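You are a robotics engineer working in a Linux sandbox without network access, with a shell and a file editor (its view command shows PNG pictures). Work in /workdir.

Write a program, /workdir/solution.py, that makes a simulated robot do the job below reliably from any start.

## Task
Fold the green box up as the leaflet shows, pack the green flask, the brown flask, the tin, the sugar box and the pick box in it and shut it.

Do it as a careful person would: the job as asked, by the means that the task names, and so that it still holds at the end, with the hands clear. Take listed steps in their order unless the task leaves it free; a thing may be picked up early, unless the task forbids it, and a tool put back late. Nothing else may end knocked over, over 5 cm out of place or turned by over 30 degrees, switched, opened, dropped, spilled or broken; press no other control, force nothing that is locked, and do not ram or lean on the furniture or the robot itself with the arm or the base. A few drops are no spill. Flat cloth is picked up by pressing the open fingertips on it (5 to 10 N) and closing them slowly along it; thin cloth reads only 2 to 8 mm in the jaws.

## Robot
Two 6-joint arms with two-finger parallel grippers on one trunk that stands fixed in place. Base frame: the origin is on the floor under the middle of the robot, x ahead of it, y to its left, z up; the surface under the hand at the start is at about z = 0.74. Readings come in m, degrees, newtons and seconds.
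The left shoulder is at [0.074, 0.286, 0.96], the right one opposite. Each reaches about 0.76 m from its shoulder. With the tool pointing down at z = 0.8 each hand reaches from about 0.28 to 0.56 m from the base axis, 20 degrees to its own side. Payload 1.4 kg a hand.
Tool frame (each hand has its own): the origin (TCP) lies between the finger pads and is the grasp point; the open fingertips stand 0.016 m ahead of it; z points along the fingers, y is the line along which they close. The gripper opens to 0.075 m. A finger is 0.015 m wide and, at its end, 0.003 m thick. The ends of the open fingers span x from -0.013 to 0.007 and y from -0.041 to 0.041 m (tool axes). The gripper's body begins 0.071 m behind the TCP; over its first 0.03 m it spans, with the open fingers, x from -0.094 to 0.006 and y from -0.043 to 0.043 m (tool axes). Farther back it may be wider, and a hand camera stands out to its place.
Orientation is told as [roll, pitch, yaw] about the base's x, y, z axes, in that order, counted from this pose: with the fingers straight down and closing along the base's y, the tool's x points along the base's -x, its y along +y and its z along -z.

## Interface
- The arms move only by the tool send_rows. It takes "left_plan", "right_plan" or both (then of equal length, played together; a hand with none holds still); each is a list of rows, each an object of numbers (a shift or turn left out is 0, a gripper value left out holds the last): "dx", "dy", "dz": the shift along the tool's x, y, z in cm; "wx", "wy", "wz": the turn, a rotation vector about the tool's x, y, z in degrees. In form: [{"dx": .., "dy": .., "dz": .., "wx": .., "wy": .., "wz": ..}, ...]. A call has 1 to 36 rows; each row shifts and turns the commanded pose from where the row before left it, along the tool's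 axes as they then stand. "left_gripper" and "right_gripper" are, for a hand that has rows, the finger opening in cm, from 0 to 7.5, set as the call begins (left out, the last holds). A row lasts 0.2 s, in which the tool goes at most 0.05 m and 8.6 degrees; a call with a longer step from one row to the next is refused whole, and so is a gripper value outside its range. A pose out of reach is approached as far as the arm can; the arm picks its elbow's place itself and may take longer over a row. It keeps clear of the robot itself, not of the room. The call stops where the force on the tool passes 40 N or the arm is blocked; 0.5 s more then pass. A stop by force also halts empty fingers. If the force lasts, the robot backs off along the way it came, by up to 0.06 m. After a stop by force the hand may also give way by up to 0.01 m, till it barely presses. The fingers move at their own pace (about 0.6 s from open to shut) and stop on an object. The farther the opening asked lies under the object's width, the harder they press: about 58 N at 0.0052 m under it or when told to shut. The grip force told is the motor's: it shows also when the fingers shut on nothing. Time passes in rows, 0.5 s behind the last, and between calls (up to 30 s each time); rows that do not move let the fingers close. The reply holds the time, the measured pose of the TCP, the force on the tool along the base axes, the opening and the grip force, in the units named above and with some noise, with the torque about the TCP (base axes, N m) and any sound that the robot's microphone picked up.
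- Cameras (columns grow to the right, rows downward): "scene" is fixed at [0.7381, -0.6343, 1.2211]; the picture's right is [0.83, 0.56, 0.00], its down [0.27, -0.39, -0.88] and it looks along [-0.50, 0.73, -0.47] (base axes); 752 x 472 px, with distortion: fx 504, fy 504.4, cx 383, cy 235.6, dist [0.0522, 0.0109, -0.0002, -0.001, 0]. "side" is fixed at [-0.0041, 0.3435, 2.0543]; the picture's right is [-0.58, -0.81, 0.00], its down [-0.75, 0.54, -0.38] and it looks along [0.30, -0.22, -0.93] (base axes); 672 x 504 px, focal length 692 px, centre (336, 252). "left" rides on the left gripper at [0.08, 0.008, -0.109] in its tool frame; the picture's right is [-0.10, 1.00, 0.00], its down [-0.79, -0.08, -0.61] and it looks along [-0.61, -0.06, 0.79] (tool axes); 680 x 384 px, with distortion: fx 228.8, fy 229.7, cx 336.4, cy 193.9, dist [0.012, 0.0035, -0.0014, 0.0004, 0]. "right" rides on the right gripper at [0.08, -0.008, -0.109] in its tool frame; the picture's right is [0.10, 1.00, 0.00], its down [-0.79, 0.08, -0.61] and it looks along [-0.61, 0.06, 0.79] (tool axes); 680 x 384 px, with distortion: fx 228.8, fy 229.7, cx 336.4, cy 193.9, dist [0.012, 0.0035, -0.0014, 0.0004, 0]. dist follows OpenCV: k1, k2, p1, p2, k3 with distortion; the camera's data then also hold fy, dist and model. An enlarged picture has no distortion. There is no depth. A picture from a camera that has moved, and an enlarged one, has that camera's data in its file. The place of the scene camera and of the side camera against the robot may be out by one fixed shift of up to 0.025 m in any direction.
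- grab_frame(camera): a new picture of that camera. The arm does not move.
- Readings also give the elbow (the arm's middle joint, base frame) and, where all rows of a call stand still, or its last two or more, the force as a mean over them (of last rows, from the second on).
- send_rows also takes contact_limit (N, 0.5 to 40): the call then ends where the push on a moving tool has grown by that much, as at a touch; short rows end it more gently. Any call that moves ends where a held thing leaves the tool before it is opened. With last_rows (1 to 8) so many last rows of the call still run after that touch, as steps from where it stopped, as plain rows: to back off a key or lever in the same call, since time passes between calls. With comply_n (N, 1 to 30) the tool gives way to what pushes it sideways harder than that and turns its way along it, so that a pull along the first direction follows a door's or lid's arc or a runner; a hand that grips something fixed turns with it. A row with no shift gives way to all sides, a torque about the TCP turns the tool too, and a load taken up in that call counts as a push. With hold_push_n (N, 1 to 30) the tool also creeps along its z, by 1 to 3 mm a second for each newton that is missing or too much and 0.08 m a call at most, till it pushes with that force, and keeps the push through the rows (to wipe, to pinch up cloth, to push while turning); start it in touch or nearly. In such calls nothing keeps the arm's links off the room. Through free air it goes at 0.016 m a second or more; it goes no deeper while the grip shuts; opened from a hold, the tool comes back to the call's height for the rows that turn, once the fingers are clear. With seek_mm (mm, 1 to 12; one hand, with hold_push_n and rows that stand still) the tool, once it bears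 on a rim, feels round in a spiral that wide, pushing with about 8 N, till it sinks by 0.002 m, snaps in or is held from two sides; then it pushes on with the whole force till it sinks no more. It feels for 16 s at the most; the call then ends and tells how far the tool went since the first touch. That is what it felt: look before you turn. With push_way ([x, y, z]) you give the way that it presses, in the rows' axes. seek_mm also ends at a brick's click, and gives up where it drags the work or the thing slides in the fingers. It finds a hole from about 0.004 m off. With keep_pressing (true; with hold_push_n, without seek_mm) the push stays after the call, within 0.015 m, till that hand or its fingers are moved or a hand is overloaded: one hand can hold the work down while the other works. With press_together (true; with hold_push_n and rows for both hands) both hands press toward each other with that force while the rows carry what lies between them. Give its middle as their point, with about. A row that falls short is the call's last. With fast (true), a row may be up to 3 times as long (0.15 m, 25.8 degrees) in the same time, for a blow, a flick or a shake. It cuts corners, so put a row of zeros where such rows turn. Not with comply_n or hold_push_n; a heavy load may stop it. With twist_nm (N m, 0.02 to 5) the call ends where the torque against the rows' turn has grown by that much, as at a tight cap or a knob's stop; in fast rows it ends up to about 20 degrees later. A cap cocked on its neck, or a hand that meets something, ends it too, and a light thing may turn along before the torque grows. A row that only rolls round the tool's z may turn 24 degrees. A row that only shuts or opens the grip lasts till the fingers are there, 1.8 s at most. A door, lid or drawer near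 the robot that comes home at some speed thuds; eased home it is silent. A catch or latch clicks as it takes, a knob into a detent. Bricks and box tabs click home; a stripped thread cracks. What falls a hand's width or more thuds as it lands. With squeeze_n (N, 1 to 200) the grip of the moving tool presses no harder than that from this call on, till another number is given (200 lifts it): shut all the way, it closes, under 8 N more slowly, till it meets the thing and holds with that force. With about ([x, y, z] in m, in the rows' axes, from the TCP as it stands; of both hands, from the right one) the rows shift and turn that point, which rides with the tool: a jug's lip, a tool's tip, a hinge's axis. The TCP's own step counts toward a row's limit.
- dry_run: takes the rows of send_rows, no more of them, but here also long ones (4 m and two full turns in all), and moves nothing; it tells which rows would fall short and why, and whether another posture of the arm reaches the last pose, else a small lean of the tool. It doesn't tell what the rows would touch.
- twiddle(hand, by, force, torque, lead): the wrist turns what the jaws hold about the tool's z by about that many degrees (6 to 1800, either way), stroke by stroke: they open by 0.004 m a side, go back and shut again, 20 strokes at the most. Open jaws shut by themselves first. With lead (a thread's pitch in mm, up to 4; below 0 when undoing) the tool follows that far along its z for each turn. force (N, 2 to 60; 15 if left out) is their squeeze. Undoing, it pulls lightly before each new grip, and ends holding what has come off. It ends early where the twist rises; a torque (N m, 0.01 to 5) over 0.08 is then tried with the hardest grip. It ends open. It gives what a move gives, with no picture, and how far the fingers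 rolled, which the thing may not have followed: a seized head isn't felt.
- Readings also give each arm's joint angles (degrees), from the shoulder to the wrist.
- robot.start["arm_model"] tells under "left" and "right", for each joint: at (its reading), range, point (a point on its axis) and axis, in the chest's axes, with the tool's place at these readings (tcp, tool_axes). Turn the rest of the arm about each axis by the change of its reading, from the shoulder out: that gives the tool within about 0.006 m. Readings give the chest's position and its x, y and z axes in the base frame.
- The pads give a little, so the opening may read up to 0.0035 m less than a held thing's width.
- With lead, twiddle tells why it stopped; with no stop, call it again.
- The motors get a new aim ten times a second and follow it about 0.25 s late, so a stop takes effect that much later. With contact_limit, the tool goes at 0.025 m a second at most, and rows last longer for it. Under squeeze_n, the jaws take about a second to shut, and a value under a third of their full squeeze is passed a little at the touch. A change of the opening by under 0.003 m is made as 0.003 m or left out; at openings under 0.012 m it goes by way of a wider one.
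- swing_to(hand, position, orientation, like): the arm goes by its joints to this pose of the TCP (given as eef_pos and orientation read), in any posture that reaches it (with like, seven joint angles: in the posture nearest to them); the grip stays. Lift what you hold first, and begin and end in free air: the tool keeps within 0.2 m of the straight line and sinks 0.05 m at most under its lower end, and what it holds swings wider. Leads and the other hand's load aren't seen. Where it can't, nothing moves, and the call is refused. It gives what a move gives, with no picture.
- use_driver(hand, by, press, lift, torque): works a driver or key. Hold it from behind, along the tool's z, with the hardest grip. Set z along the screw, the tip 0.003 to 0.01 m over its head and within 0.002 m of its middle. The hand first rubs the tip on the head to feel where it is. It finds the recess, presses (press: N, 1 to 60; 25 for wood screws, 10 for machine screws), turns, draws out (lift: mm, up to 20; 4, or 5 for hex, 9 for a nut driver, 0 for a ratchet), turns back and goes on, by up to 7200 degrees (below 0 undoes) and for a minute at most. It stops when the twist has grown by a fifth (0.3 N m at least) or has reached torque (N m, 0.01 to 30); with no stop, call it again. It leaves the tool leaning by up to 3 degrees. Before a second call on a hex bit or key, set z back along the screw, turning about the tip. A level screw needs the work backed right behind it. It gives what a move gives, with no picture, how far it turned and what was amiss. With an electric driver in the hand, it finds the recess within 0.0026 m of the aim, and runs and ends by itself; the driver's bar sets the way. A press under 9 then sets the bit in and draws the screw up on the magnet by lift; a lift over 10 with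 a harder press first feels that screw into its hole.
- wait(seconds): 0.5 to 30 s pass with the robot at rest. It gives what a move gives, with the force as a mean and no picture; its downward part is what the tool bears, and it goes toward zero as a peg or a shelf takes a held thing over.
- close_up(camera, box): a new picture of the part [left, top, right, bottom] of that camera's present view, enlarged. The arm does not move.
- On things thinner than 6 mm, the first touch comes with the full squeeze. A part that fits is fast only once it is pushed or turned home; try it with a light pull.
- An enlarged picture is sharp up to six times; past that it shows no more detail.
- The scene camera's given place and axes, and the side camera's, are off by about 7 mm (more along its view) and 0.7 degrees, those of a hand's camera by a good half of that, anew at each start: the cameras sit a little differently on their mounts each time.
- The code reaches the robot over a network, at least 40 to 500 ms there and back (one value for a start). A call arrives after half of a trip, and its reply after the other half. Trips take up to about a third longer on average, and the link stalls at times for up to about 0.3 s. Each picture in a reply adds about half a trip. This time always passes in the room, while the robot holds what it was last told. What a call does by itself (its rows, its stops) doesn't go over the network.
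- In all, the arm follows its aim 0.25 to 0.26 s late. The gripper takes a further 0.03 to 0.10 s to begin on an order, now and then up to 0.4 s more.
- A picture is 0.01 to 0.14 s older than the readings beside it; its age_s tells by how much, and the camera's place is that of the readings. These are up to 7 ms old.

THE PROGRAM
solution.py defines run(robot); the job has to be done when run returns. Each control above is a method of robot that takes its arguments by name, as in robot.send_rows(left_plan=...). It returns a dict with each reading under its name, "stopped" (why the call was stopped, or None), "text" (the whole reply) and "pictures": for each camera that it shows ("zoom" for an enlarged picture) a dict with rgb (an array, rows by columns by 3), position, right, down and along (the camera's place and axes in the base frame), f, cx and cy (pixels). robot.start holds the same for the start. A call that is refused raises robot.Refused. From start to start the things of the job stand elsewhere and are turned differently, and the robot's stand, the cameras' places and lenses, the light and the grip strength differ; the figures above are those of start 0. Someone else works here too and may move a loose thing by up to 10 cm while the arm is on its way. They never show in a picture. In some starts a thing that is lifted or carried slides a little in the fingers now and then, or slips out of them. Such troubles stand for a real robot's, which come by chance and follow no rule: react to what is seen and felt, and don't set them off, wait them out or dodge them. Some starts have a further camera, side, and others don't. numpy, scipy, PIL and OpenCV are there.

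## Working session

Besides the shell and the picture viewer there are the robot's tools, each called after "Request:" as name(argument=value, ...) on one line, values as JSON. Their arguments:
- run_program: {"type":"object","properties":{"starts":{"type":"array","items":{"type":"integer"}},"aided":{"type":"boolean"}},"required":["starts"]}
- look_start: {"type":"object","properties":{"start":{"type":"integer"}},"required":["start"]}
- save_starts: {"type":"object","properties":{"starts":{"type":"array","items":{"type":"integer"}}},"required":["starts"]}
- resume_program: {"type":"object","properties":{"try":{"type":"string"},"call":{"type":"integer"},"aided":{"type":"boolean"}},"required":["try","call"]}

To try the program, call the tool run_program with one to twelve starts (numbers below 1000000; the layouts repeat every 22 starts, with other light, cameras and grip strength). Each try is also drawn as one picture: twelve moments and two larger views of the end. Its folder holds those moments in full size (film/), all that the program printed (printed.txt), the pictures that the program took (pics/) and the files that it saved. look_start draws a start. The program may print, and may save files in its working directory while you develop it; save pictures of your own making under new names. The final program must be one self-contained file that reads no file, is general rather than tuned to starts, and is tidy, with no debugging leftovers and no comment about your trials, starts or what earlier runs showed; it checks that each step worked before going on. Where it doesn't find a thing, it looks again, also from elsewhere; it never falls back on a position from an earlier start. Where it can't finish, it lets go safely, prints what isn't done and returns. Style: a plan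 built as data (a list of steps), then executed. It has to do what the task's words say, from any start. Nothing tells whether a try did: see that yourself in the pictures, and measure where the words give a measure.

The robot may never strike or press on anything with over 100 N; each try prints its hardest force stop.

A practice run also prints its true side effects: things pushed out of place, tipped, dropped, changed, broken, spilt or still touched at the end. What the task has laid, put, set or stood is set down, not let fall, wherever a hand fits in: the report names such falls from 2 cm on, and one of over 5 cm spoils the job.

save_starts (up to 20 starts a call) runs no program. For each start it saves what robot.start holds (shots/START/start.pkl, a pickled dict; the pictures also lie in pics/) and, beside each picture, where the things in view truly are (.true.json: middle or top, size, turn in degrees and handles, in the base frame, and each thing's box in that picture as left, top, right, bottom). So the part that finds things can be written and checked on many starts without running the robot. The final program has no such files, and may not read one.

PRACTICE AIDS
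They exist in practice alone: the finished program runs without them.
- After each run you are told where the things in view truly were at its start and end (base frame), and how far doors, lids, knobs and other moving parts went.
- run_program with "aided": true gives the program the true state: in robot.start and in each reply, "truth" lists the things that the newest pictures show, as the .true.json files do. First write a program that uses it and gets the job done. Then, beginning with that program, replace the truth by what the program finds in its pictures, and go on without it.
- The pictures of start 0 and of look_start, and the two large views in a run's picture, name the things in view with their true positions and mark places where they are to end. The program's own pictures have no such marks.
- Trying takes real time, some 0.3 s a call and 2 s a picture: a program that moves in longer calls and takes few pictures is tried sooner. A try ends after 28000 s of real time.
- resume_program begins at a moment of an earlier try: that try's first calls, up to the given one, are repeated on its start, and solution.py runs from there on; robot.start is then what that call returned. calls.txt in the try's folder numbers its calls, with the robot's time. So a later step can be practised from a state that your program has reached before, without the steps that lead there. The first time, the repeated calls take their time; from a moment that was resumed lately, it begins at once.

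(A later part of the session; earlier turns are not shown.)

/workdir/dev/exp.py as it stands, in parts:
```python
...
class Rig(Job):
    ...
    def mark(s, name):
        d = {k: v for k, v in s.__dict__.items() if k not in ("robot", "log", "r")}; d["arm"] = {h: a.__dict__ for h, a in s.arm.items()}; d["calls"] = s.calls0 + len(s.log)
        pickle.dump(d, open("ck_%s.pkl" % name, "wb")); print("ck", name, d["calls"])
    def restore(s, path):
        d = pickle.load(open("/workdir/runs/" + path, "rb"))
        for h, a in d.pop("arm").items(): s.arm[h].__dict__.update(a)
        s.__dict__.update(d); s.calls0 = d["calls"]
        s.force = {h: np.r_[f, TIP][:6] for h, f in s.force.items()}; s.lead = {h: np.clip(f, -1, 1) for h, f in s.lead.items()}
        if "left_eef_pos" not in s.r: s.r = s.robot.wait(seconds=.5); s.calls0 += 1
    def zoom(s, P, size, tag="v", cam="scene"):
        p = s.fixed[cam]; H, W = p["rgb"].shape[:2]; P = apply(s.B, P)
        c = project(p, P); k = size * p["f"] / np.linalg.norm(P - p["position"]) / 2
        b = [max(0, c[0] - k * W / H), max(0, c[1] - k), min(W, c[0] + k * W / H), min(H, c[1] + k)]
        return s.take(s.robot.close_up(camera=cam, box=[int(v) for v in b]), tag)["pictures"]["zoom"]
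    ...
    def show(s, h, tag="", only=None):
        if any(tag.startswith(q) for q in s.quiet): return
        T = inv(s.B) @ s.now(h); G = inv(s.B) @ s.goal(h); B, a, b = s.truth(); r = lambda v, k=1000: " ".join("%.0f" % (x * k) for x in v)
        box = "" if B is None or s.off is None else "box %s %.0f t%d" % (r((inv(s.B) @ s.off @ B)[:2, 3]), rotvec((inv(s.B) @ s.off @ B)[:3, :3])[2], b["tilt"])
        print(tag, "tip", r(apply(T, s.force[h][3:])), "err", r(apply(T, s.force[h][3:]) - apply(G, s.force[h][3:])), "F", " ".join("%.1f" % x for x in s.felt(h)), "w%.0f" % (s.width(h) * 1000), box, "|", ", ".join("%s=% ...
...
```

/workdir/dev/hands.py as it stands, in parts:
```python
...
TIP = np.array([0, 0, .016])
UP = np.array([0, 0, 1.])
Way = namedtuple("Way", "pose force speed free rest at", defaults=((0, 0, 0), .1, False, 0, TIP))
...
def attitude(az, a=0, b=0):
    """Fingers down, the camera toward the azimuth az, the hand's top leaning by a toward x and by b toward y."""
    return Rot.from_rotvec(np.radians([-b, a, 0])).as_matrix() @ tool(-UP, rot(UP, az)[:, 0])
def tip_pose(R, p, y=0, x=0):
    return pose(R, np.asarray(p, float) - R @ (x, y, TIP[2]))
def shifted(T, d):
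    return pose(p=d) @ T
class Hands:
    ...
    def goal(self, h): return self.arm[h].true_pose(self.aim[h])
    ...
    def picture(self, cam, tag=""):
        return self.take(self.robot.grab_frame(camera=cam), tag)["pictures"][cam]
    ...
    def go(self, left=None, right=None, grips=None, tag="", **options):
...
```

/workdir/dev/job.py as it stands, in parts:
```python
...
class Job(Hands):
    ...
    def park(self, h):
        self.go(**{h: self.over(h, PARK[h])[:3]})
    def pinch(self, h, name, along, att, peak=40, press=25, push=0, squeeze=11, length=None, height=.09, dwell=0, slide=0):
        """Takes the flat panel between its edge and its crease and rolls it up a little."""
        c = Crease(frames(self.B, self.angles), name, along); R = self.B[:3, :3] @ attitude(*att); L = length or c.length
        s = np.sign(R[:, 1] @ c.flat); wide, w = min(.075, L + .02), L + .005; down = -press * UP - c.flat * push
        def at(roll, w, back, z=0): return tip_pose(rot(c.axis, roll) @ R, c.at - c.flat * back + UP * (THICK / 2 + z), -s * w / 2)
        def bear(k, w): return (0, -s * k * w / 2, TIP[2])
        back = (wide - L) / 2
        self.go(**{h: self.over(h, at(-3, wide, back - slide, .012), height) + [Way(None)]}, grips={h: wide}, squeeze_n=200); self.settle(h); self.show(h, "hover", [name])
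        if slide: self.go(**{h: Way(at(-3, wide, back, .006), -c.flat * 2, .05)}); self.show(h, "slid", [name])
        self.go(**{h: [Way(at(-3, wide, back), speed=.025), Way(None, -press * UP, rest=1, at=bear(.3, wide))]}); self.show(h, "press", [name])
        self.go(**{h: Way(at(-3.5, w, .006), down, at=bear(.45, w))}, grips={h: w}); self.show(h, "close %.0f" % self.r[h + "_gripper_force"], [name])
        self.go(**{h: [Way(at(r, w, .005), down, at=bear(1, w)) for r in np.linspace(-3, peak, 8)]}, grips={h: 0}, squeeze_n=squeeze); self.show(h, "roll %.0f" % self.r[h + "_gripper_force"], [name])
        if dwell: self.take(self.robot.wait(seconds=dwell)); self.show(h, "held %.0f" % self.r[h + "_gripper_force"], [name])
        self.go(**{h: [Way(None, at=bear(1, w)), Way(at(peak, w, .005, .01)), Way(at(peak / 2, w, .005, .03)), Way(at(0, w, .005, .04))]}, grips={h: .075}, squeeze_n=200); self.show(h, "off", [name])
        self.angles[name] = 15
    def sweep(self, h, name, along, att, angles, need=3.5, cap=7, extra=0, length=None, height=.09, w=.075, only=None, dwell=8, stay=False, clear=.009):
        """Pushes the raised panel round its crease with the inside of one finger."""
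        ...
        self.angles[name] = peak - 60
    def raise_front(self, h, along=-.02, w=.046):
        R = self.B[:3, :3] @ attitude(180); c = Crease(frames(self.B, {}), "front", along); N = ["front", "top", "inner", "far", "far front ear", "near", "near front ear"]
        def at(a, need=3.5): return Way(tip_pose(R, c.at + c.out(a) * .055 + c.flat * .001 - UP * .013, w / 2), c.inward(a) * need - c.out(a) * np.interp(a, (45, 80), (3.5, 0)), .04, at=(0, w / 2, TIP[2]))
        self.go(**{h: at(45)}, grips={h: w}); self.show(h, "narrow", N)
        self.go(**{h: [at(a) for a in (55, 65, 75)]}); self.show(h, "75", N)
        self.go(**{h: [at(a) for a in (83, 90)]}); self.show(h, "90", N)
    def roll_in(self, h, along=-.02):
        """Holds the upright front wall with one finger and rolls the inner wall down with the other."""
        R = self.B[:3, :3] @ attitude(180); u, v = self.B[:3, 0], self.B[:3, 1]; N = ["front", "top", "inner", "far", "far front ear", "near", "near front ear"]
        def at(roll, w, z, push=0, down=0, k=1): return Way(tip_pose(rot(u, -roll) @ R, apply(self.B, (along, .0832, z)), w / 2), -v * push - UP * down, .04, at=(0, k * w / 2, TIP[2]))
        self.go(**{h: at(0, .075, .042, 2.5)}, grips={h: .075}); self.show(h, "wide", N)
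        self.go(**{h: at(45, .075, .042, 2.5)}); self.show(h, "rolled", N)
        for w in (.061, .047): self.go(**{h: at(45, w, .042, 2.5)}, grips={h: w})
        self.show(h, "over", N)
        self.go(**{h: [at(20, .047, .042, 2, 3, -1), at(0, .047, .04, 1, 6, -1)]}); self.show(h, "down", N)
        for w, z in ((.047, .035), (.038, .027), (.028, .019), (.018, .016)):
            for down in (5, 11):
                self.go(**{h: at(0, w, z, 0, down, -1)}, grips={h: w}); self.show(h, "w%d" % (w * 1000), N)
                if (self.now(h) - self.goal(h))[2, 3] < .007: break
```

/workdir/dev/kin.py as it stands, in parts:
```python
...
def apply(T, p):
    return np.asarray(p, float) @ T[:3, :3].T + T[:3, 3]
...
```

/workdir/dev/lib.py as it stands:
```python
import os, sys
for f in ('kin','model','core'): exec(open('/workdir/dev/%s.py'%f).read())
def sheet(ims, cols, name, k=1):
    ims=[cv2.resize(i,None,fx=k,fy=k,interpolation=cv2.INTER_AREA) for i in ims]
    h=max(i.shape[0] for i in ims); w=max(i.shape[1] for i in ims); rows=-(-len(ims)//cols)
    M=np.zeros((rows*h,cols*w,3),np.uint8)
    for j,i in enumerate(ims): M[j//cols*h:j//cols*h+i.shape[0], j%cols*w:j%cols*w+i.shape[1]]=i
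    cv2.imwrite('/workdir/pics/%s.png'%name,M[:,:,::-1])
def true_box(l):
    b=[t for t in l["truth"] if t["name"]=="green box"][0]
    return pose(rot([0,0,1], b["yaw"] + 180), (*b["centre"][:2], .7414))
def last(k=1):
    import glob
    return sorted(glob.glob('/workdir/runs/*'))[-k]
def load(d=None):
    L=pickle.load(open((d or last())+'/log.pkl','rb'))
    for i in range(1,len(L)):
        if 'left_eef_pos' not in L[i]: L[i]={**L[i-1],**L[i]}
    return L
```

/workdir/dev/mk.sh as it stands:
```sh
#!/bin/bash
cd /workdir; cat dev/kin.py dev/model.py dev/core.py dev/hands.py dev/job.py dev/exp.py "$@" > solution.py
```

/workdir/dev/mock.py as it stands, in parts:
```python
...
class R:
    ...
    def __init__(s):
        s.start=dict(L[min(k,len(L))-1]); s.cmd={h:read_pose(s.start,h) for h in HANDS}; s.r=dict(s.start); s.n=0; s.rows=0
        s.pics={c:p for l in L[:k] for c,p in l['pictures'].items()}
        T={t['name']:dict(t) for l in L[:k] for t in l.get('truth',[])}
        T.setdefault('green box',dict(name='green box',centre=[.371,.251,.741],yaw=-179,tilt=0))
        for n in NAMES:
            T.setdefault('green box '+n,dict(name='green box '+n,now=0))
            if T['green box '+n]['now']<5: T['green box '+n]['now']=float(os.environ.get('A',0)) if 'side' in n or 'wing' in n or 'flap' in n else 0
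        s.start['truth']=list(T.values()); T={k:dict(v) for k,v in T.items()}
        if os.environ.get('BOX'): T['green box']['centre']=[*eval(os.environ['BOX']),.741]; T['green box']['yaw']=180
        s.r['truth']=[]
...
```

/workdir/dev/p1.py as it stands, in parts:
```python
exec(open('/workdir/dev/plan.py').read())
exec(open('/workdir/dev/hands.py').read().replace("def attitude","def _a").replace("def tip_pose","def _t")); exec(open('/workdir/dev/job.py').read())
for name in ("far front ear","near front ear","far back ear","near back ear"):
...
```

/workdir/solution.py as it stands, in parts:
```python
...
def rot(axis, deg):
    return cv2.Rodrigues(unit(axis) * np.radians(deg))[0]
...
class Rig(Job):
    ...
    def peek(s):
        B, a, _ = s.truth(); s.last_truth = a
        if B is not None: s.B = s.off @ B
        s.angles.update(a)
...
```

```bash
cd /workdir && python3 - <<'E'
import re
s=open('dev/mock.py').read()
s=s.replace("s.pics={c:p for l in L[:k] for c,p in l['pictures'].items()}","s.pics={**pickle.load(open('/workdir/shots/0/start.pkl','rb'))['pictures'],**{c:p for l in L[:k] for c,p in l['pictures'].items()}}")
open('dev/mock.py','w').write(s)
E
python3 dev/mock.py runs/034_start0 7; cat runs/034_start0/calls.txt | sed -n 125,142p
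```

```text
mock calls 18 rows 64 cpu 1 | last: ['ck tray 155']
125 314.8 s send_rows
126 317.1 s send_rows
127 317.2 s grab_frame
128 320.8 s send_rows
129 322.2 s send_rows
130 323.6 s send_rows
131 324.5 s send_rows
132 327.1 s send_rows
133 329.6 s send_rows
134 329.7 s grab_frame
135 331.2 s send_rows
136 332.3 s send_rows
137 333.3 s send_rows
138 335.8 s send_rows
139 337.2 s send_rows
140 338.6 s send_rows
141 338.8 s close_up
142 341.1 s send_rows
```

Request:
resume_program(try="034_start0", call=134, aided=true)

```text
start 0: the program ran to its end; ended at 361 s after 27 calls; force stops 0; side effects: kit box lid is still touched; picture: runs/039_start0/film.png
truly, at the start (base frame, m): green box middle [0.371, 0.251, 0.741], turned -179.0 degrees; green flask middle [0.387, -0.256, 0.758], turned -86.0 degrees; green box inside top [0.371, 0.249, 0.743], turned -179.0 degrees; brown flask middle [0.311, -0.262, 0.758], turned -86.0 degrees; tin middle [0.519, -0.201, 0.757], turned -86.0 degrees; sugar box middle [0.526, -0.291, 0.758], turned -86.0 degrees; pick box middle [0.456, -0.251, 0.757], turned -86.0 degrees; green box right lid wing middle [0.251, 0.035, 0.741], turned to 0.0 degrees (shut 90.0, open 0.0); green box lid middle [0.373, 0.04, 0.741], turned to 0.0 degrees (shut 90.0, open 0.0); green box right back ear middle [0.239, 0.142, 0.741], turned to 0.0 degrees (shut 90.0, open 0.0); green box back wall middle [0.372, 0.143, 0.741], turned to -0.0 degrees (shut 90.0, open 0.0); green box lid flap middle [0.374, -0.059, 0.741], turned to 0.0 degrees (shut 90.0, open 0.0); kit goods board middle [0.418, -0.254, 0.744], turned -86.0 degrees; green box right side middle [0.238, 0.25, 0.741], turned to 0.0 degrees (shut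 90.0, open 0.0); green box left lid wing middle [0.496, 0.038, 0.741], turned to 0.0 degrees (shut 90.0, open 0.0); green box left back ear middle [0.505, 0.145, 0.741], turned to 0.0 degrees (shut 90.0, open 0.0)
truly, at the end (base frame, m): green box middle [0.406, 0.364, 0.742], turned -179.0 degrees; green flask middle [0.387, -0.256, 0.758], turned -86.0 degrees; green box inside top [0.406, 0.363, 0.743], turned -179.0 degrees; brown flask middle [0.311, -0.262, 0.758], turned -86.0 degrees; tin middle [0.519, -0.201, 0.757], turned -86.0 degrees; sugar box middle [0.526, -0.291, 0.758], turned -86.0 degrees; pick box middle [0.456, -0.251, 0.757], turned -86.0 degrees; green box lid flap middle [0.41, 0.055, 0.742], turned to 0.1 degrees (shut 90.0, open 0.0); green box lid middle [0.409, 0.153, 0.741], turned to 0.0 degrees (shut 90.0, open 0.0); green box right lid wing middle [0.287, 0.148, 0.742], turned to 0.1 degrees (shut 90.0, open 0.0); green box left lid wing middle [0.532, 0.151, 0.742], turned to 0.1 degrees (shut 90.0, open 0.0); green box back wall middle [0.408, 0.256, 0.741], turned to -0.0 degrees (shut 90.0, open 0.0); green box inner wall middle [0.405, 0.457, 0.807], turned to 8.8 degrees (shut 90.0, open 0.0); green box right front ear middle [0.324, 0.446, 0.771], turned to 81.6 degrees (shut 90.0, open 0.0); green box wall top middle [0.405, 0.477, 0.786], turned to 73.3 degrees (shut 90.0, open 0.0); green box right back ear middle [0.326, 0.28, 0.771], turned to 79.5 degrees (shut 90.0, open 0.0)
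truly, parts that move: green box right lid wing turns from 90 (shut) to 0 (open) degrees: 0 at the start, 0 to 0.1 on the way, 0.1 at the end; green box lid turns from 90 (shut) to 0 (open) degrees: 0 at the start, 0 to 0.1 on the way, 0 at the end; green box right back ear turns from 90 (shut) to 0 (open) degrees: 0 at the start, 0 to 79.5 on the way, 79.5 at the end; green box back wall turns from 90 (shut) to 0 (open) degrees: -0 at the start, -0 to -0 on the way, -0 at the end; green box lid flap turns from 90 (shut) to 0 (open) degrees: 0 at the start, 0 to 0.1 on the way, 0.1 at the end; green box right side turns from 90 (shut) to 0 (open) degrees: 0 at the start, 0 to 90 on the way, 82.7 at the end; green box left lid wing turns from 90 (shut) to 0 (open) degrees: 0 at the start, 0 to 0.1 on the way, 0.1 at the end; green box left back ear turns from 90 (shut) to 0 (open) degrees: 0 at the start, 0 to 0 on the way, 0 at the end
ox 0 0 0 t2 | front=38, inner=3, top=73
narrow tip -26 118 29 err -6 -4 3 F 0.7 -4.3 -0.6 w46 box 0 0 0 t1 | far front ear=79, front=45, inner=3, near=82, near front ear=81, top=73
75 tip -25 99 45 err -5 2 5 F 0.9 -3.6 -2.3 w46 box 0 0 0 t2 | far front ear=84, front=68, inner=3, near=80, near front ear=84, top=71
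90 tip -24 85 46 err -4 3 4 F 0.7 -3.9 -1.9 w46 box 0 0 0 t1 | far front ear=94, front=84, inner=1, near=80, near front ear=91, top=57
wide tip -23 86 45 err -3 3 3 F 0.6 -3.2 0.8 w75 box 0 0 0 t1 | far front ear=95, front=84, inner=1, near=80, near front ear=93, top=59
rolled tip -24 86 42 err -4 2 -0 F 1.8 -1.6 2.6 w75 box 0 0 0 t0 | far front ear=94, front=84, inner=1, near=80, near front ear=92, top=59
over tip -24 82 46 err -4 -1 4 F 1.2 -1.6 1.2 w47 box 0 0 0 t2 | far front ear=100, front=88, inner=2, near=81, near front ear=98, top=59
down tip -23 39 59 err -3 3 19 F 0.9 -1.6 -15.6 w47 box 0 0 0 t0 | far front ear=110, front=92, inner=20, near=84, near front ear=105, top=65
w47 tip -23 40 55 err -3 4 20 F 1.0 -0.7 -14.7 w47 box 0 0 0 t0 | far front ear=110, front=92, inner=25, near=85, near front ear=105, top=65
w47 tip -23 40 53 err -3 4 18 F 1.0 -0.6 -19.9 w47 box 0 0 0 t0 | far front ear=110, front=91, inner=27, near=85, near front ear=105, top=65
w38 tip -24 44 52 err -4 -1 25 F 1.1 0.1 -16.3 w40 box 0 0 0 t0 | far front ear=110, front=91, inner=22, near=87, near front ear=104, top=72
w38 tip -24 45 51 err -4 -0 24 F 1.2 0.1 -22.0 w38 box 0 0 0 t0 | far front ear=109, front=90, inner=18, near=88, near front ear=104, top=77
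w28 tip -24 63 49 err -4 8 30 F 1.3 -0.6 -20.5 w29 box 0 0 0 t0 | far front ear=91, front=81, inner=18, near=90, near front ear=89, top=90
w28 tip -24 63 48 err -4 8 29 F 1.5 -0.0 -25.2 w29 box 0 0 0 t0 | far front ear=89, front=81, inner=18, near=90, near front ear=89, top=90
w18 tip -24 72 50 err -4 6 34 F 1.3 0.3 -24.1 w19 box 0 0 0 t0 | far front ear=89, front=82, inner=16, near=90, near front ear=89, top=91
w18 tip -24 72 50 err -4 6 34 F 1.5 0.7 -28.9 w19 box 0 0 0 t0 | far front ear=89, front=82, inner=16, near=90, near front ear=89, top=91
squeezed tip -23 74 50 err -3 8 34 F 1.5 0.5 -29.6 w0 box 0 0 0 t0 | front=83, inner=6, top=95
ck squeezed 156
open tip -18 82 103 err 2 8 7 F 0.1 -1.1 -1.7 w30 box 0 0 0 t0 | far front ear=80, front=52, inner=9, near=83, near front ear=82, top=74
 tip -100 101 182 err 0 3 3 F 0.0 -0.6 -2.3 w30 box 0 0 0 t0 | inner=9, near back ear=80, near front ear=82, top=73
ck tray 159
```

```bash
cd /workdir && cat > dev/e4.py <<'E'
@guarded
def run(g):
    g.restore("036_start0/ck_squeezed.pkl"); h = "left"
    N = ["front", "top", "inner", "far", "far front ear", "near", "near front ear"]
    R = g.B[:3, :3] @ attitude(180); v = g.B[:3, 1]
    def at(w, z, down=0): return Way(tip_pose(R, apply(g.B, (-.02, .0832, z)), w / 2), -UP * down, .04, at=(0, -w / 2, TIP[2]))
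    g.go(at(.026, .03, 3), grips={h: .026}, squeeze_n=200); g.show(h, "26", N)
    g.go(at(.026, .016, 3)); g.show(h, "deep", N)
    g.go(at(.018, .016, 1), grips={h: .018}); g.show(h, "18", N)
    g.go(at(.009, .016), grips={h: 0}, squeeze_n=15); g.go(Way(None, rest=2)); g.show(h, "sq15", N); print(g.r["text"][:300])
    g.go(Way(None, rest=3), grips={h: 0}, squeeze_n=30); g.show(h, "sq30", N)
    g.go([Way(None), Way(shifted(g.goal("left"), .08 * UP))], grips={"left": .03}, squeeze_n=200); g.show("left", "open"); g.park("left"); g.park("right"); g.picture("side"); g.show("left"); g.mark("tray"); g.zoom((0, .0, .03), .3); g.picture("left", "v")
E
dev/mk.sh dev/e4.py && python3 dev/mock.py runs/036_start0 12; tail -8 runs/036_start0/calls.txt
```

```text
mock calls 9 rows 45 cpu 0 | last: ['ck tray 162']
150 353.2 s send_rows
151 353.4 s close_up
152 354.2 s send_rows
153 355.9 s send_rows
154 357.9 s send_rows
155 358.1 s grab_frame
156 358.3 s close_up
157 358.4 s grab_frame
```

Request:
resume_program(try="036_start0", call=152, aided=true)

```text
start 0: the program ran to its end; ended at 371 s after 12 calls; force stops 0; side effects: none; picture: runs/040_start0/film.png
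truly, at the start (base frame, m): green box middle [0.371, 0.251, 0.741], turned -179.0 degrees; green flask middle [0.387, -0.256, 0.758], turned -86.0 degrees; green box inside top [0.371, 0.249, 0.743], turned -179.0 degrees; brown flask middle [0.311, -0.262, 0.758], turned -86.0 degrees; tin middle [0.519, -0.201, 0.757], turned -86.0 degrees; sugar box middle [0.526, -0.291, 0.758], turned -86.0 degrees; pick box middle [0.456, -0.251, 0.757], turned -86.0 degrees; green box right lid wing middle [0.251, 0.035, 0.741], turned to 0.0 degrees (shut 90.0, open 0.0); green box lid middle [0.373, 0.04, 0.741], turned to 0.0 degrees (shut 90.0, open 0.0); green box right back ear middle [0.239, 0.142, 0.741], turned to 0.0 degrees (shut 90.0, open 0.0); green box back wall middle [0.372, 0.143, 0.741], turned to -0.0 degrees (shut 90.0, open 0.0); green box lid flap middle [0.374, -0.059, 0.741], turned to 0.0 degrees (shut 90.0, open 0.0); kit goods board middle [0.418, -0.254, 0.744], turned -86.0 degrees; green box right side middle [0.238, 0.25, 0.741], turned to 0.0 degrees (shut 90.0, open 0.0); green box left lid wing middle [0.496, 0.038, 0.741], turned to 0.0 degrees (shut 90.0, open 0.0); green box left back ear middle [0.505, 0.145, 0.741], turned to 0.0 degrees (shut 90.0, open 0.0)
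truly, at the end (base frame, m): green box middle [0.408, 0.369, 0.742], turned -179.0 degrees; green flask middle [0.387, -0.256, 0.758], turned -86.0 degrees; green box inside top [0.408, 0.367, 0.743], turned -179.0 degrees; brown flask middle [0.311, -0.262, 0.758], turned -86.0 degrees; tin middle [0.519, -0.201, 0.757], turned -86.0 degrees; sugar box middle [0.526, -0.291, 0.758], turned -86.0 degrees; pick box middle [0.456, -0.251, 0.757], turned -86.0 degrees; green box right front ear middle [0.326, 0.45, 0.771], turned to 82.2 degrees (shut 90.0, open 0.0); green box inner wall middle [0.406, 0.455, 0.798], turned to 36.6 degrees (shut 90.0, open 0.0); green box wall top middle [0.406, 0.481, 0.786], turned to 71.4 degrees (shut 90.0, open 0.0); green box right side middle [0.298, 0.367, 0.768], turned to 83.4 degrees (shut 90.0, open 0.0); green box front wall middle [0.406, 0.467, 0.762], turned to 51.8 degrees (shut 90.0, open 0.0); kit goods board middle [0.418, -0.254, 0.744], turned -86.0 degrees; green box right back ear middle [0.328, 0.284, 0.771], turned to 79.4 degrees (shut 90.0, open 0.0); green box left front ear middle [0.487, 0.452, 0.771], turned to 82.2 degrees (shut 90.0, open 0.0); green box left side middle [0.517, 0.37, 0.768], turned to 83.4 degrees (shut 90.0, open 0.0)
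truly, parts that move: green box right lid wing turns from 90 (shut) to 0 (open) degrees: 0 at the start, 0 to 0.1 on the way, 0.1 at the end; green box lid turns from 90 (shut) to 0 (open) degrees: 0 at the start, 0 to 0 on the way, -0 at the end; green box right back ear turns from 90 (shut) to 0 (open) degrees: 0 at the start, 0 to 79.4 on the way, 79.4 at the end; green box back wall turns from 90 (shut) to 0 (open) degrees: -0 at the start, -0 to -0 on the way, 0 at the end; green box lid flap turns from 90 (shut) to 0 (open) degrees: 0 at the start, 0 to 0.3 on the way, 0.3 at the end; green box right side turns from 90 (shut) to 0 (open) degrees: 0 at the start, 0 to 91.5 on the way, 83.4 at the end; green box left lid wing turns from 90 (shut) to 0 (open) degrees: 0 at the start, 0 to 0.1 on the way, 0.1 at the end; green box left back ear turns from 90 (shut) to 0 (open) degrees: 0 at the start, 0 to 0 on the way, 0 at the end
26 tip -20 59 31 err 0 2 1 F 0.1 -0.2 -4.5 w26 box 0 1 0 t0 | far front ear=90, front=88, inner=49, near=90, near front ear=90, top=97
deep tip -20 59 20 err -0 2 4 F 0.2 -0.1 -4.6 w26 box 0 1 0 t0 | far front ear=90, front=89, inner=56, near=90, near front ear=90, top=97
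18 tip -21 67 19 err -1 2 3 F 0.3 -0.0 -3.1 w21 box 0 0 0 t0 | far front ear=90, front=89, inner=66, near=90, near front ear=90, top=95
sq15 tip -21 77 19 err -1 -2 3 F 0.1 0.5 -1.3 w21 box 0 0 0 t0 | far front ear=90, front=89, inner=67, near=90, near front ear=90, top=94
time_s: 360.2
left_eef_pos: [0.3851, 0.4431, 0.775]
left_orientation: [-0.5, -1.8, -3.7]
left_wrist_force: [-5.5, -3.0, 4.6]
left_mean force: [-5.12, -3.98, 3.94]
left_ft_torque: [-0.04, -0.09, 0.08]
left_gripper_width: 0.0208
left_gripper_force: 17.8
left_joint angles: [-21.3, 38.8, 0.0, 101.2, 38.
sq30 tip -21 77 19 err -1 -2 3 F 0.2 0.6 -1.7 w20 box 0 0 0 t0 | far front ear=90, front=89, inner=69, near=90, near front ear=90, top=93
open tip -19 79 96 err 1 1 -0 F -0.2 -0.2 0.8 w30 box 2 5 0 t0 | far front ear=82, front=52, inner=37, near=84, near front ear=82, top=71
 tip -102 100 178 err -2 2 -0 F 0.1 -0.6 1.5 w30 box 2 5 0 t0 | far=83, far front ear=82, front=52, inner=37, near=83, near back ear=79, near front ear=82, top=71
ck tray 162
```

```bash
cd /workdir
python3 - <<'E'
s=open('/workdir/dev/job.py').read()
s=s[:s.index("    def raise_front")]+'''    def roll_in(self, h, along=-.02):
        """Holds the upright front wall with one finger and rolls the inner wall down with the other."""
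        R = self.B[:3, :3] @ attitude(180); u, v = self.B[:3, 0], self.B[:3, 1]; N = ["front", "top", "inner", "far", "far front ear", "near", "near front ear"]
        def at(roll, w, z, push=0, down=0, k=1, lean=4): return Way(tip_pose(rot(u, -roll) @ R, apply(self.B, (along, .0832 + z * np.radians(lean), z)), w / 2), -v * push - UP * down, .04, at=(0, k * w / 2, TIP[2]))
        self.go(**{h: at(45, .075, .049, 2.5)}); self.show(h, "rolled", N)
        for w in (.062, .05, .038): self.go(**{h: at(45, w, .049, 2.5)}, grips={h: w})
        self.show(h, "over", N)
        self.go(**{h: at(20, .038, .046, 1.5, 3, -1)}); self.show(h, "20", N)
        self.go(**{h: at(0, .038, .043, 0, 4, -1)}); self.show(h, "down", N)
        for w, z in ((.031, .03), (.024, .018)):
            self.go(**{h: at(0, w, z, 0, 4, -1)}, grips={h: w}); self.show(h, "w%d" % (w * 1000), N)
        self.go(**{h: at(0, .015, .016, 0, 2, -1)}, grips={h: .015}); self.show(h, "w15", N)
        self.go(**{h: [at(0, .009, .016, lean=0), Way(None, rest=2)]}, grips={h: 0}, squeeze_n=15); self.show(h, "sq15", N)
        self.go(**{h: Way(None, rest=3)}, grips={h: 0}, squeeze_n=30); self.show(h, "sq30", N)
'''
open('/workdir/dev/job.py','w').write(s)
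E
cat > dev/e4.py <<'E'
@guarded
def run(g):
    g.restore("029_start0/ck_ears.pkl"); h = "left"; g.quiet = ("hover", "press", "sweep 60", "sweep 100")
    N = ["front", "top", "inner", "far", "far front ear", "near", "near front ear"]
    g.pinch(h, "inner", -.025, (180, 0, 0), length=.0502); g.peek(); g.angles["top"] = 0
    g.sweep(h, "inner", -.025, (180, 0, 0), (60, 100, 135), length=.0502, height=.03, only=N[:3]); g.mark("inner")
    g.angles.update(front=0); g.pinch(h, "front", -.025, (180, 0, 0), length=.0616, slide=.02, height=.07); g.peek(); g.mark("front0")
    g.sweep(h, "front", -.02, (180, 0, 0), (45, 70, 85), length=.0616, height=.03, only=N, stay=True, clear=.015); g.mark("front")
    g.roll_in(h); g.mark("squeezed"); g.zoom((0, .05, .03), .2)
    g.go([Way(None), Way(shifted(g.goal("left"), .08 * UP))], grips={"left": .03}, squeeze_n=200); g.show("left", "open"); g.park("left"); g.park("right"); g.picture("side"); g.show("left"); g.mark("tray"); g.zoom((0, .0, .03), .3); g.picture("left", "v")
E
dev/mk.sh dev/e4.py && python3 dev/mock.py runs/029_start0; cat runs/033_start0/solution.py | tail -8; sed -n '/^def run(g)/,$p' runs/034_start0/solution.py
```

```text
mock calls 42 rows 203 cpu 1 | last: ['ck tray 155']
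    g.pinch("left", "top", -.025, (180, 0, 0), length=.0572, push=2, squeeze=10.5); g.picture("side"); g.peek(); g.show("left", "pinched", N)
    g.angles["inner"] += g.angles["top"]; g.angles["top"] = 0; assert g.angles["inner"] > 6
    g.sweep("left", "inner", -.025, (180, 0, 0), (60, 100, 140), length=.0502, height=.03, only=N); g.park("left"); g.picture("side"); g.peek(); g.show("left", "swept", N)
    g.mark("inner"); g.zoom((0, .1, .02), .25)
    g.pinch("left", "front", -.025, (180, 0, 0), length=.0612, push=2, squeeze=10.5); g.picture("side"); g.peek(); g.show("left", "pinched", N)
    g.mark("front0"); assert g.angles["front"] > 5
    g.sweep("left", "front", -.02, (180, 0, 0), (45, 70, 92), length=.058, height=.03, only=N + ["far", "far front ear"], stay=True, clear=.015)
    g.mark("front"); g.zoom((0, .08, .03), .2)
def run(g):
    g.restore("033_start0/ck_inner.pkl"); g.angles["top"] = 72
    g.quiet = ("hover", "press")
    N = ["front", "top", "inner"]
    g.pinch("left", "front", -.025, (180, 0, 0), length=.058, push=2, squeeze=11, slide=.032); g.picture("side"); g.peek(); g.show("left", "pinched", N)
    g.mark("front0"); assert g.angles["front"] > 5
    g.sweep("left", "front", -.02, (180, 0, 0), (45, 70, 92), length=.056, height=.03, only=N + ["far", "far front ear"], stay=True, clear=.015)
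    g.mark("front"); g.zoom((0, .08, .03), .2)
    g.roll_in("left"); g.zoom((0, .08, .03), .2)
    g.go(grips={"left": 0}, squeeze_n=25); g.show("left", "squeezed", N); g.mark("squeezed")
    g.go([Way(None), Way(shifted(g.goal("left"), .08 * UP))], grips={"left": .03}, squeeze_n=200); g.show("left", "open"); g.park("left"); g.picture("side"); g.show("left"); g.zoom((0, .08, .03), .2); g.picture("left", "v")
```

Request:
resume_program(try="029_start0", call=110, aided=true)

```text
start 0: the program ran to its end; ended at 358 s after 44 calls; force stops 0; side effects: none; picture: runs/041_start0/film.png
truly, at the start (base frame, m): green box middle [0.371, 0.251, 0.741], turned -179.0 degrees; green flask middle [0.387, -0.256, 0.758], turned -86.0 degrees; green box inside top [0.371, 0.249, 0.743], turned -179.0 degrees; brown flask middle [0.311, -0.262, 0.758], turned -86.0 degrees; tin middle [0.519, -0.201, 0.757], turned -86.0 degrees; sugar box middle [0.526, -0.291, 0.758], turned -86.0 degrees; pick box middle [0.456, -0.251, 0.757], turned -86.0 degrees; green box right lid wing middle [0.251, 0.035, 0.741], turned to 0.0 degrees (shut 90.0, open 0.0); green box lid middle [0.373, 0.04, 0.741], turned to 0.0 degrees (shut 90.0, open 0.0); green box right back ear middle [0.239, 0.142, 0.741], turned to 0.0 degrees (shut 90.0, open 0.0); green box back wall middle [0.372, 0.143, 0.741], turned to -0.0 degrees (shut 90.0, open 0.0); green box lid flap middle [0.374, -0.059, 0.741], turned to 0.0 degrees (shut 90.0, open 0.0); kit goods board middle [0.418, -0.254, 0.744], turned -86.0 degrees; green box right side middle [0.238, 0.25, 0.741], turned to 0.0 degrees (shut 90.0, open 0.0); green box left lid wing middle [0.496, 0.038, 0.741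], turned to 0.0 degrees (shut 90.0, open 0.0); green box left back ear middle [0.505, 0.145, 0.741], turned to 0.0 degrees (shut 90.0, open 0.0)
truly, at the end (base frame, m): green box middle [0.406, 0.364, 0.742], turned -179.0 degrees; green flask middle [0.387, -0.256, 0.758], turned -86.0 degrees; green box inside top [0.406, 0.362, 0.743], turned -179.0 degrees; brown flask middle [0.311, -0.262, 0.758], turned -86.0 degrees; tin middle [0.519, -0.201, 0.757], turned -86.0 degrees; sugar box middle [0.526, -0.291, 0.758], turned -86.0 degrees; pick box middle [0.456, -0.251, 0.757], turned -86.0 degrees; green box inner wall middle [0.404, 0.464, 0.811], turned to 10.5 degrees (shut 90.0, open 0.0); green box right front ear middle [0.324, 0.445, 0.771], turned to 81.1 degrees (shut 90.0, open 0.0); green box wall top middle [0.404, 0.478, 0.785], turned to 61.4 degrees (shut 90.0, open 0.0); green box right side middle [0.296, 0.362, 0.768], turned to 82.7 degrees (shut 90.0, open 0.0); green box front wall middle [0.404, 0.463, 0.762], turned to 49.8 degrees (shut 90.0, open 0.0); kit goods board middle [0.418, -0.254, 0.744], turned -86.0 degrees; green box left front ear middle [0.487, 0.448, 0.772], turned to 80.1 degrees (shut 90.0, open 0.0); green box right back ear middle [0.326, 0.279, 0.771], turned to 79.5 degrees (shut 90.0, open 0.0); green box left side middle [0.517, 0.366, 0.768], turned to 80.6 degrees (shut 90.0, open 0.0)
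truly, parts that move: green box right lid wing turns from 90 (shut) to 0 (open) degrees: 0 at the start, 0 to 0.1 on the way, 0.1 at the end; green box lid turns from 90 (shut) to 0 (open) degrees: 0 at the start, 0 to 0.2 on the way, 0 at the end; green box right back ear turns from 90 (shut) to 0 (open) degrees: 0 at the start, 0 to 79.5 on the way, 79.5 at the end; green box back wall turns from 90 (shut) to 0 (open) degrees: -0 at the start, -0.3 to -0 on the way, -0 at the end; green box lid flap turns from 90 (shut) to 0 (open) degrees: 0 at the start, 0 to 0.1 on the way, 0.1 at the end; green box right side turns from 90 (shut) to 0 (open) degrees: 0 at the start, 0 to 90 on the way, 82.7 at the end; green box left lid wing turns from 90 (shut) to 0 (open) degrees: 0 at the start, 0 to 0.1 on the way, 0.1 at the end; green box left back ear turns from 90 (shut) to 0 (open) degrees: 0 at the start, 0 to 79.3 on the way, 79.3 at the end
9 -3.4 w75 box 0 0 0 t0 | front=0, inner=22, top=105
free tip -21 121 80 err 4 0 2 F -0.5 0.2 -0.8 w75 box 0 0 0 t0 | front=1, inner=11, top=61
ck inner 125
slid tip -26 104 8 err -1 -9 2 F -0.2 -0.4 -0.6 w75 box 0 0 0 t0 | front=1
close 6 tip -25 93 -2 err 0 -1 -2 F 1.2 0.7 -25.1 w68 box 0 0 0 t0 | front=1
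roll 11 tip -22 75 -4 err 3 -2 -6 F -0.4 -1.3 -22.1 w50 box 0 0 0 t0 | front=43
off tip -26 110 43 err -1 -0 1 F -0.2 -0.2 0.9 w75 box 0 0 0 t0 | front=18
ck front0 131
sweep 45 tip -23 122 29 err -3 -4 -1 F 0.2 -3.7 -0.5 w75 box 0 0 0 t2 | far front ear=74, front=35, inner=11, near=82, near front ear=81, top=61
sweep 70 tip -23 111 51 err -3 7 6 F 0.8 -4.5 -1.9 w75 box 0 0 0 t6 | far front ear=75, front=48, inner=11, near=82, near front ear=81, top=61
sweep 85 tip -23 91 55 err -3 3 7 F 0.5 -3.6 -3.4 w75 box 0 0 0 t4 | far front ear=86, front=75, inner=11, near=80, near front ear=86, top=60
ck front 136
rolled tip -23 89 47 err -3 2 -2 F 1.4 -1.7 2.4 w75 box 0 0 0 t1 | far front ear=89, front=78, inner=11, near=80, near front ear=87, top=57
over tip -23 83 53 err -3 -3 4 F 1.1 -1.0 1.4 w38 box 0 0 0 t3 | far front ear=97, front=84, inner=10, near=80, near front ear=91, top=54
20 tip -22 48 65 err -2 -3 6 F 0.3 -1.4 -4.2 w38 box 0 0 0 t0 | far front ear=112, front=92, inner=13, near=83, near front ear=104, top=61
down tip -22 48 61 err -2 -1 18 F 0.7 0.2 -13.4 w38 box 0 0 0 t0 | far front ear=113, front=92, inner=21, near=83, near front ear=105, top=60
w31 tip -23 59 51 err -3 5 21 F 1.0 -0.6 -14.1 w31 box 0 0 0 t0 | far front ear=98, front=80, inner=17, near=89, near front ear=89, top=88
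w24 tip -23 65 50 err -3 5 32 F 1.4 -0.1 -20.2 w25 box 0 0 0 t0 | far front ear=95, front=80, inner=16, near=90, near front ear=89, top=90
w15 tip -23 74 51 err -3 4 35 F 1.1 0.6 -22.9 w16 box 0 0 0 t0 | far front ear=89, front=81, inner=16, near=90, near front ear=89, top=91
sq15 tip -22 84 52 err -2 5 36 F 1.3 1.1 -21.1 w0 box 0 0 0 t0 | far front ear=89, front=79, inner=10, near=90, near front ear=89, top=94
sq30 tip -22 84 52 err -2 6 36 F 1.3 1.1 -21.0 w0 box 0 0 0 t0 | far front ear=89, front=78, inner=10, near=90, near front ear=89, top=94
ck squeezed 147
open tip -17 86 99 err 3 8 3 F -0.1 -1.3 -1.2 w30 box 0 0 0 t0 | far front ear=80, front=50, inner=10, near=83, near front ear=81, top=62
 tip -102 99 182 err -2 1 3 F 0.3 -0.4 -2.6 w30 box 0 0 0 t0 | far=81, far front ear=80, front=50, inner=10, near=83, near back ear=80, near front ear=81, top=61
ck tray 152
```

```bash
cd /workdir && head -9 runs/041_start0/printed.txt; grep -h "inner" runs/03[0-3]_start0/printed.txt | cut -c1-150 | head -40
```

```text
close 15 tip -24 151 -3 err 1 -1 -4 F 1.7 1.2 -24.9 w58 box 0 0 0 t0 | inner=-0
roll 10 tip -24 135 -2 err 1 -2 -3 F -0.1 -0.5 -23.9 w50 box 0 0 0 t0 | inner=26
off tip -23 168 43 err 2 3 1 F -0.3 -0.8 0.1 w75 box 0 0 0 t0 | inner=6
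sweep 135 tip -21 115 33 err 4 -1 5 F -0.4 -2.1 -3.4 w75 box 0 0 0 t0 | front=-0, inner=24, top=101
dwelt tip -21 114 32 err 4 -2 4 F -0.4 -1.9 -3.4 w75 box 0 0 0 t0 | front=0, inner=22, top=105
free tip -21 121 80 err 4 0 2 F -0.5 0.2 -0.8 w75 box 0 0 0 t0 | front=1, inner=11, top=61
ck inner 125
slid tip -26 104 8 err -1 -9 2 F -0.2 -0.4 -0.6 w75 box 0 0 0 t0 | front=1
close 6 tip -25 93 -2 err 0 -1 -2 F 1.2 0.7 -25.1 w68 box 0 0 0 t0 | front=1
close 7 tip -25 148 -2 err -0 -2 -3 F 0.1 -4.7 -20.5 w57 box 0 0 0 t0 | inner=0
roll 0 tip -30 124 -4 err -5 -13 -1 F -0.1 0.9 -27.2 w44 box 0 0 0 t0 | inner=-1
off tip -24 168 42 err 1 3 2 F -0.2 -0.7 0.1 w75 box 1 -0 0 t0 | inner=-1
pinched tip -25 168 42 err 1 3 2 F -0.2 -0.7 0.1 w75 box 0 0 0 t0 | front=0, inner=-1, top=1
sweep 60 tip -34 146 42 err -9 -22 -2 F 0.5 -0.4 -1.4 w75 box 0 0 0 t0 | front=-0, inner=-1, top=1
sweep 100 tip -32 119 36 err -7 -17 -2 F 0.2 -0.8 0.4 w75 box 0 0 0 t0 | front=-0, inner=-1, top=1
sweep 140 tip -29 107 23 err -4 -6 -2 F -0.0 -0.1 1.7 w75 box 0 0 0 t0 | front=-0, inner=-1, top=1
dwelt tip -29 106 23 err -4 -7 -3 F -0.1 -0.1 1.7 w75 box 0 0 0 t0 | front=-0, inner=-1, top=1
free tip -24 120 82 err 1 -0 3 F -0.4 -0.0 0.5 w75 box 0 0 0 t0 | front=-0, inner=-1, top=1
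ck inner 127
pinched tip -25 112 42 err -1 1 1 F -0.2 -0.7 1.8 w75 box 0 0 0 t0 | front=0, inner=-0, top=0
sweep 45 tip -29 99 39 err -9 -24 -2 F 0.4 -0.6 -0.5 w75 box 0 0 0 t0 | far front ear=80, front=-0, inner=-0, top=0
sweep 70 tip -26 84 54 err -6 -19 -1 F 0.3 -0.0 -0.8 w75 box 0 0 0 t0 | far front ear=80, front=-0, inner=-0, top=0
close 15 tip -23 154 -2 err 2 2 -2 F 0.0 -0.0 -23.9 w58 box 0 3 0 t0 | inner=-0
roll 12 tip -24 137 -1 err 1 -0 -3 F 0.5 -2.0 -24.5 w52 box 0 3 0 t0 | inner=20
off tip -23 171 42 err 2 7 1 F -0.1 -1.1 0.3 w75 box -2 -6 1 t0 | inner=4
pinched tip -24 164 43 err 1 3 1 F -0.3 -0.9 0.7 w75 box 0 0 0 t0 | front=-0, inner=-0, top=8
sweep 60 tip -28 174 43 err -3 6 6 F 0.7 -5.0 -1.1 w75 box 0 0 0 t0 | front=8, inner=11, top=25
sweep 100 tip -26 145 48 err -1 9 11 F 0.5 -4.3 -4.4 w75 box 0 0 0 t0 | front=3, inner=14, top=64
sweep 140 tip -26 115 31 err -1 1 6 F 0.1 -3.1 -5.6 w75 box 0 0 0 t0 | front=-0, inner=13, top=112
dwelt tip -26 110 27 err -1 -4 2 F -0.2 -2.5 -3.6 w75 box 0 0 0 t0 | front=-0, inner=10, top=125
free tip -22 120 81 err 3 -1 3 F -0.4 0.2 -0.8 w75 box 0 0 0 t0 | front=1, inner=3, top=72
swept tip -98 97 180 err 2 -1 2 F -0.4 0.1 -1.3 w75 box 0 0 0 t0 | inner=3
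ck inner 127
pinched tip -30 119 43 err 0 2 2 F -0.2 -0.6 -0.0 w75 box 0 0 0 t0 | front=0, inner=3, top=47
```

```bash
cd /workdir && python3 - <<'E'
s=open('/workdir/dev/job.py').read()
s=s.replace("dwell=0, slide=0):","dwell=0, slide=0, behind=.005):").replace("wide, w = min(.075, L + .02), L + .005;","wide, w = min(.075, L + .02), L + behind;")
s=s.replace("at(-3.5, w, .006)","at(-3.5, w, behind + .001)").replace("at(r, w, .005)","at(r, w, behind)").replace("w, .005, ","w, behind, ")
s=s.replace('self.show(h, "roll %.0f" % self.r[h + "_gripper_force"], [name])','self.show(h, "roll %.0f" % self.r[h + "_gripper_force"], [name, "top"])')
open('/workdir/dev/job.py','w').write(s)
s=open('/workdir/dev/e4.py').read()
s=s.replace('length=.0502); g.peek(); g.angles["top"] = 0','length=.0502, behind=-.002, peak=45, dwell=2); g.picture("side"); g.show(h, "pinched", N[:3]); g.peek(); g.angles["top"] = 0')
s=s.replace('only=N[:3]); g.mark("inner")','only=N[:3]); g.mark("inner"); g.peek(); assert g.angles["top"] < 45')
s=s.replace('"hover", "press", "sweep 60", "sweep 100")','"hover", "press", "off", "slid", "held", "dwelt")')
open('/workdir/dev/e4.py','w').write(s)
E
dev/mk.sh dev/e4.py && python3 dev/mock.py runs/029_start0
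```

```text
mock calls 42 rows 205 cpu 1 | last: ['ck tray 157']
```

Request:
resume_program(try="029_start0", call=110, aided=true)

```text
start 0: the program ran to its end; ended at 363 s after 46 calls; force stops 0; side effects: none; picture: runs/042_start0/film.png
truly, at the start (base frame, m): green box middle [0.371, 0.251, 0.741], turned -179.0 degrees; green flask middle [0.387, -0.256, 0.758], turned -86.0 degrees; green box inside top [0.371, 0.249, 0.743], turned -179.0 degrees; brown flask middle [0.311, -0.262, 0.758], turned -86.0 degrees; tin middle [0.519, -0.201, 0.757], turned -86.0 degrees; sugar box middle [0.526, -0.291, 0.758], turned -86.0 degrees; pick box middle [0.456, -0.251, 0.757], turned -86.0 degrees; green box right lid wing middle [0.251, 0.035, 0.741], turned to 0.0 degrees (shut 90.0, open 0.0); green box lid middle [0.373, 0.04, 0.741], turned to 0.0 degrees (shut 90.0, open 0.0); green box right back ear middle [0.239, 0.142, 0.741], turned to 0.0 degrees (shut 90.0, open 0.0); green box back wall middle [0.372, 0.143, 0.741], turned to -0.0 degrees (shut 90.0, open 0.0); green box lid flap middle [0.374, -0.059, 0.741], turned to 0.0 degrees (shut 90.0, open 0.0); kit goods board middle [0.418, -0.254, 0.744], turned -86.0 degrees; green box right side middle [0.238, 0.25, 0.741], turned to 0.0 degrees (shut 90.0, open 0.0); green box left lid wing middle [0.496, 0.038, 0.741], turned to 0.0 degrees (shut 90.0, open 0.0); green box left back ear middle [0.505, 0.145, 0.741], turned to 0.0 degrees (shut 90.0, open 0.0)
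truly, at the end (base frame, m): green box middle [0.417, 0.364, 0.742], turned 179.0 degrees; green flask middle [0.387, -0.256, 0.758], turned -86.0 degrees; green box inside top [0.417, 0.362, 0.743], turned 179.0 degrees; brown flask middle [0.311, -0.262, 0.758], turned -86.0 degrees; tin middle [0.519, -0.201, 0.757], turned -86.0 degrees; sugar box middle [0.526, -0.291, 0.758], turned -86.0 degrees; pick box middle [0.456, -0.251, 0.757], turned -86.0 degrees; green box right front ear middle [0.338, 0.448, 0.771], turned to 81.4 degrees (shut 90.0, open 0.0); green box inner wall middle [0.419, 0.468, 0.809], turned to 71.4 degrees (shut 90.0, open 0.0); green box wall top middle [0.419, 0.481, 0.785], turned to 2.9 degrees (shut 90.0, open 0.0); green box right side middle [0.307, 0.366, 0.768], turned to 82.7 degrees (shut 90.0, open 0.0); green box front wall middle [0.419, 0.462, 0.762], turned to 50.7 degrees (shut 90.0, open 0.0); kit goods board middle [0.418, -0.254, 0.744], turned -86.0 degrees; green box right back ear middle [0.334, 0.282, 0.771], turned to 79.5 degrees (shut 90.0, open 0.0); green box left front ear middle [0.501, 0.445, 0.772], turned to 80.1 degrees (shut 90.0, open 0.0); green box left side middle [0.528, 0.361, 0.768], turned to 80.6 degrees (shut 90.0, open 0.0)
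truly, parts that move: green box right lid wing turns from 90 (shut) to 0 (open) degrees: 0 at the start, 0 to 0.1 on the way, 0.1 at the end; green box lid turns from 90 (shut) to 0 (open) degrees: 0 at the start, 0 to 0.2 on the way, 0 at the end; green box right back ear turns from 90 (shut) to 0 (open) degrees: 0 at the start, 0 to 79.5 on the way, 79.5 at the end; green box back wall turns from 90 (shut) to 0 (open) degrees: -0 at the start, -0.3 to -0 on the way, -0 at the end; green box lid flap turns from 90 (shut) to 0 (open) degrees: 0 at the start, 0 to 0.1 on the way, 0.1 at the end; green box right side turns from 90 (shut) to 0 (open) degrees: 0 at the start, 0 to 82.7 on the way, 82.7 at the end; green box left lid wing turns from 90 (shut) to 0 (open) degrees: 0 at the start, 0 to 0.1 on the way, 0.1 at the end; green box left back ear turns from 90 (shut) to 0 (open) degrees: 0 at the start, 0 to 79.3 on the way, 79.3 at the end
 tip -25 147 49 err 0 10 11 F 0.2 -4.5 -4.1 w75 box 0 0 -0 t0 | front=3, inner=65, top=15
sweep 135 tip -25 115 34 err 0 -1 6 F -0.1 -3.0 -5.7 w75 box 0 0 -0 t0 | front=1, inner=116, top=13
free tip -21 123 81 err 4 2 2 F -0.4 -0.2 -1.6 w75 box 0 0 -0 t0 | front=1, inner=71, top=3
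ck inner 127
close 9 tip -24 94 -2 err 1 -0 -2 F 1.0 0.6 -24.7 w68 box 0 0 -0 t0 | front=1
roll 8 tip -22 77 -3 err 3 0 -4 F -0.3 -1.8 -22.8 w57 box 0 0 -0 t0 | front=43, top=6
ck front0 133
sweep 45 tip -25 125 32 err -5 -1 1 F 0.5 -4.5 -0.1 w75 box 0 0 -0 t2 | far front ear=80, front=38, inner=71, near=82, near front ear=80, top=3
sweep 70 tip -26 105 50 err -6 1 5 F 0.8 -3.6 -2.0 w75 box 0 0 -0 t3 | far front ear=82, front=62, inner=71, near=81, near front ear=83, top=3
sweep 85 tip -25 87 53 err -5 -2 5 F 0.6 -2.6 -3.6 w75 box 0 0 -0 t2 | far front ear=88, front=83, inner=71, near=80, near front ear=88, top=3
ck front 138
rolled tip -22 88 45 err -2 2 -4 F 2.1 -1.1 2.1 w75 box 0 0 -0 t0 | far front ear=87, front=81, inner=71, near=80, near front ear=88, top=3
over tip -19 86 46 err 1 -0 -3 F 1.3 -1.3 -0.0 w38 box 0 0 -0 t0 | far front ear=88, front=85, inner=72, near=80, near front ear=88, top=3
20 tip -21 47 61 err -1 -4 2 F 0.1 -1.1 -3.6 w38 box 0 0 -0 t0 | far front ear=93, front=89, inner=89, near=80, near front ear=90, top=5
down tip -20 46 57 err 0 -2 14 F 0.4 0.5 -11.1 w38 box 0 0 -0 t0 | far front ear=95, front=91, inner=91, near=80, near front ear=96, top=6
w31 tip -21 53 53 err -1 -2 23 F 0.8 0.6 -15.0 w32 box 0 0 -0 t0 | far front ear=94, front=91, inner=96, near=80, near front ear=94, top=4
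w24 tip -21 61 50 err -1 1 32 F 1.2 0.6 -19.3 w25 box 0 0 -0 t0 | far front ear=89, front=89, inner=106, near=82, near front ear=90, top=7
w15 tip -21 69 50 err -1 -1 34 F 1.2 1.2 -20.9 w18 box 0 0 -0 t0 | far front ear=90, front=90, inner=111, near=82, near front ear=90, top=7
sq15 tip -21 77 50 err -1 -2 34 F 1.1 1.9 -19.2 w17 box 0 0 -0 t0 | far front ear=90, front=90, inner=112, near=82, near front ear=90, top=7
sq30 tip -21 77 51 err -1 -1 35 F 1.1 1.8 -19.1 w15 box 0 0 -0 t0 | far front ear=90, front=90, inner=115, near=83, near front ear=90, top=7
ck squeezed 149
open tip -15 81 98 err 5 2 2 F -0.6 -0.3 -1.9 w30 box 0 0 -0 t0 | far front ear=80, front=51, inner=72, near=83, near front ear=81, top=3
 tip -116 93 180 err -2 -1 2 F 0.1 -0.2 -1.6 w30 box 0 0 -0 t0 | far=81, far front ear=80, front=51, inner=71, near=83, near back ear=80, near front ear=81, top=3
ck tray 154
```

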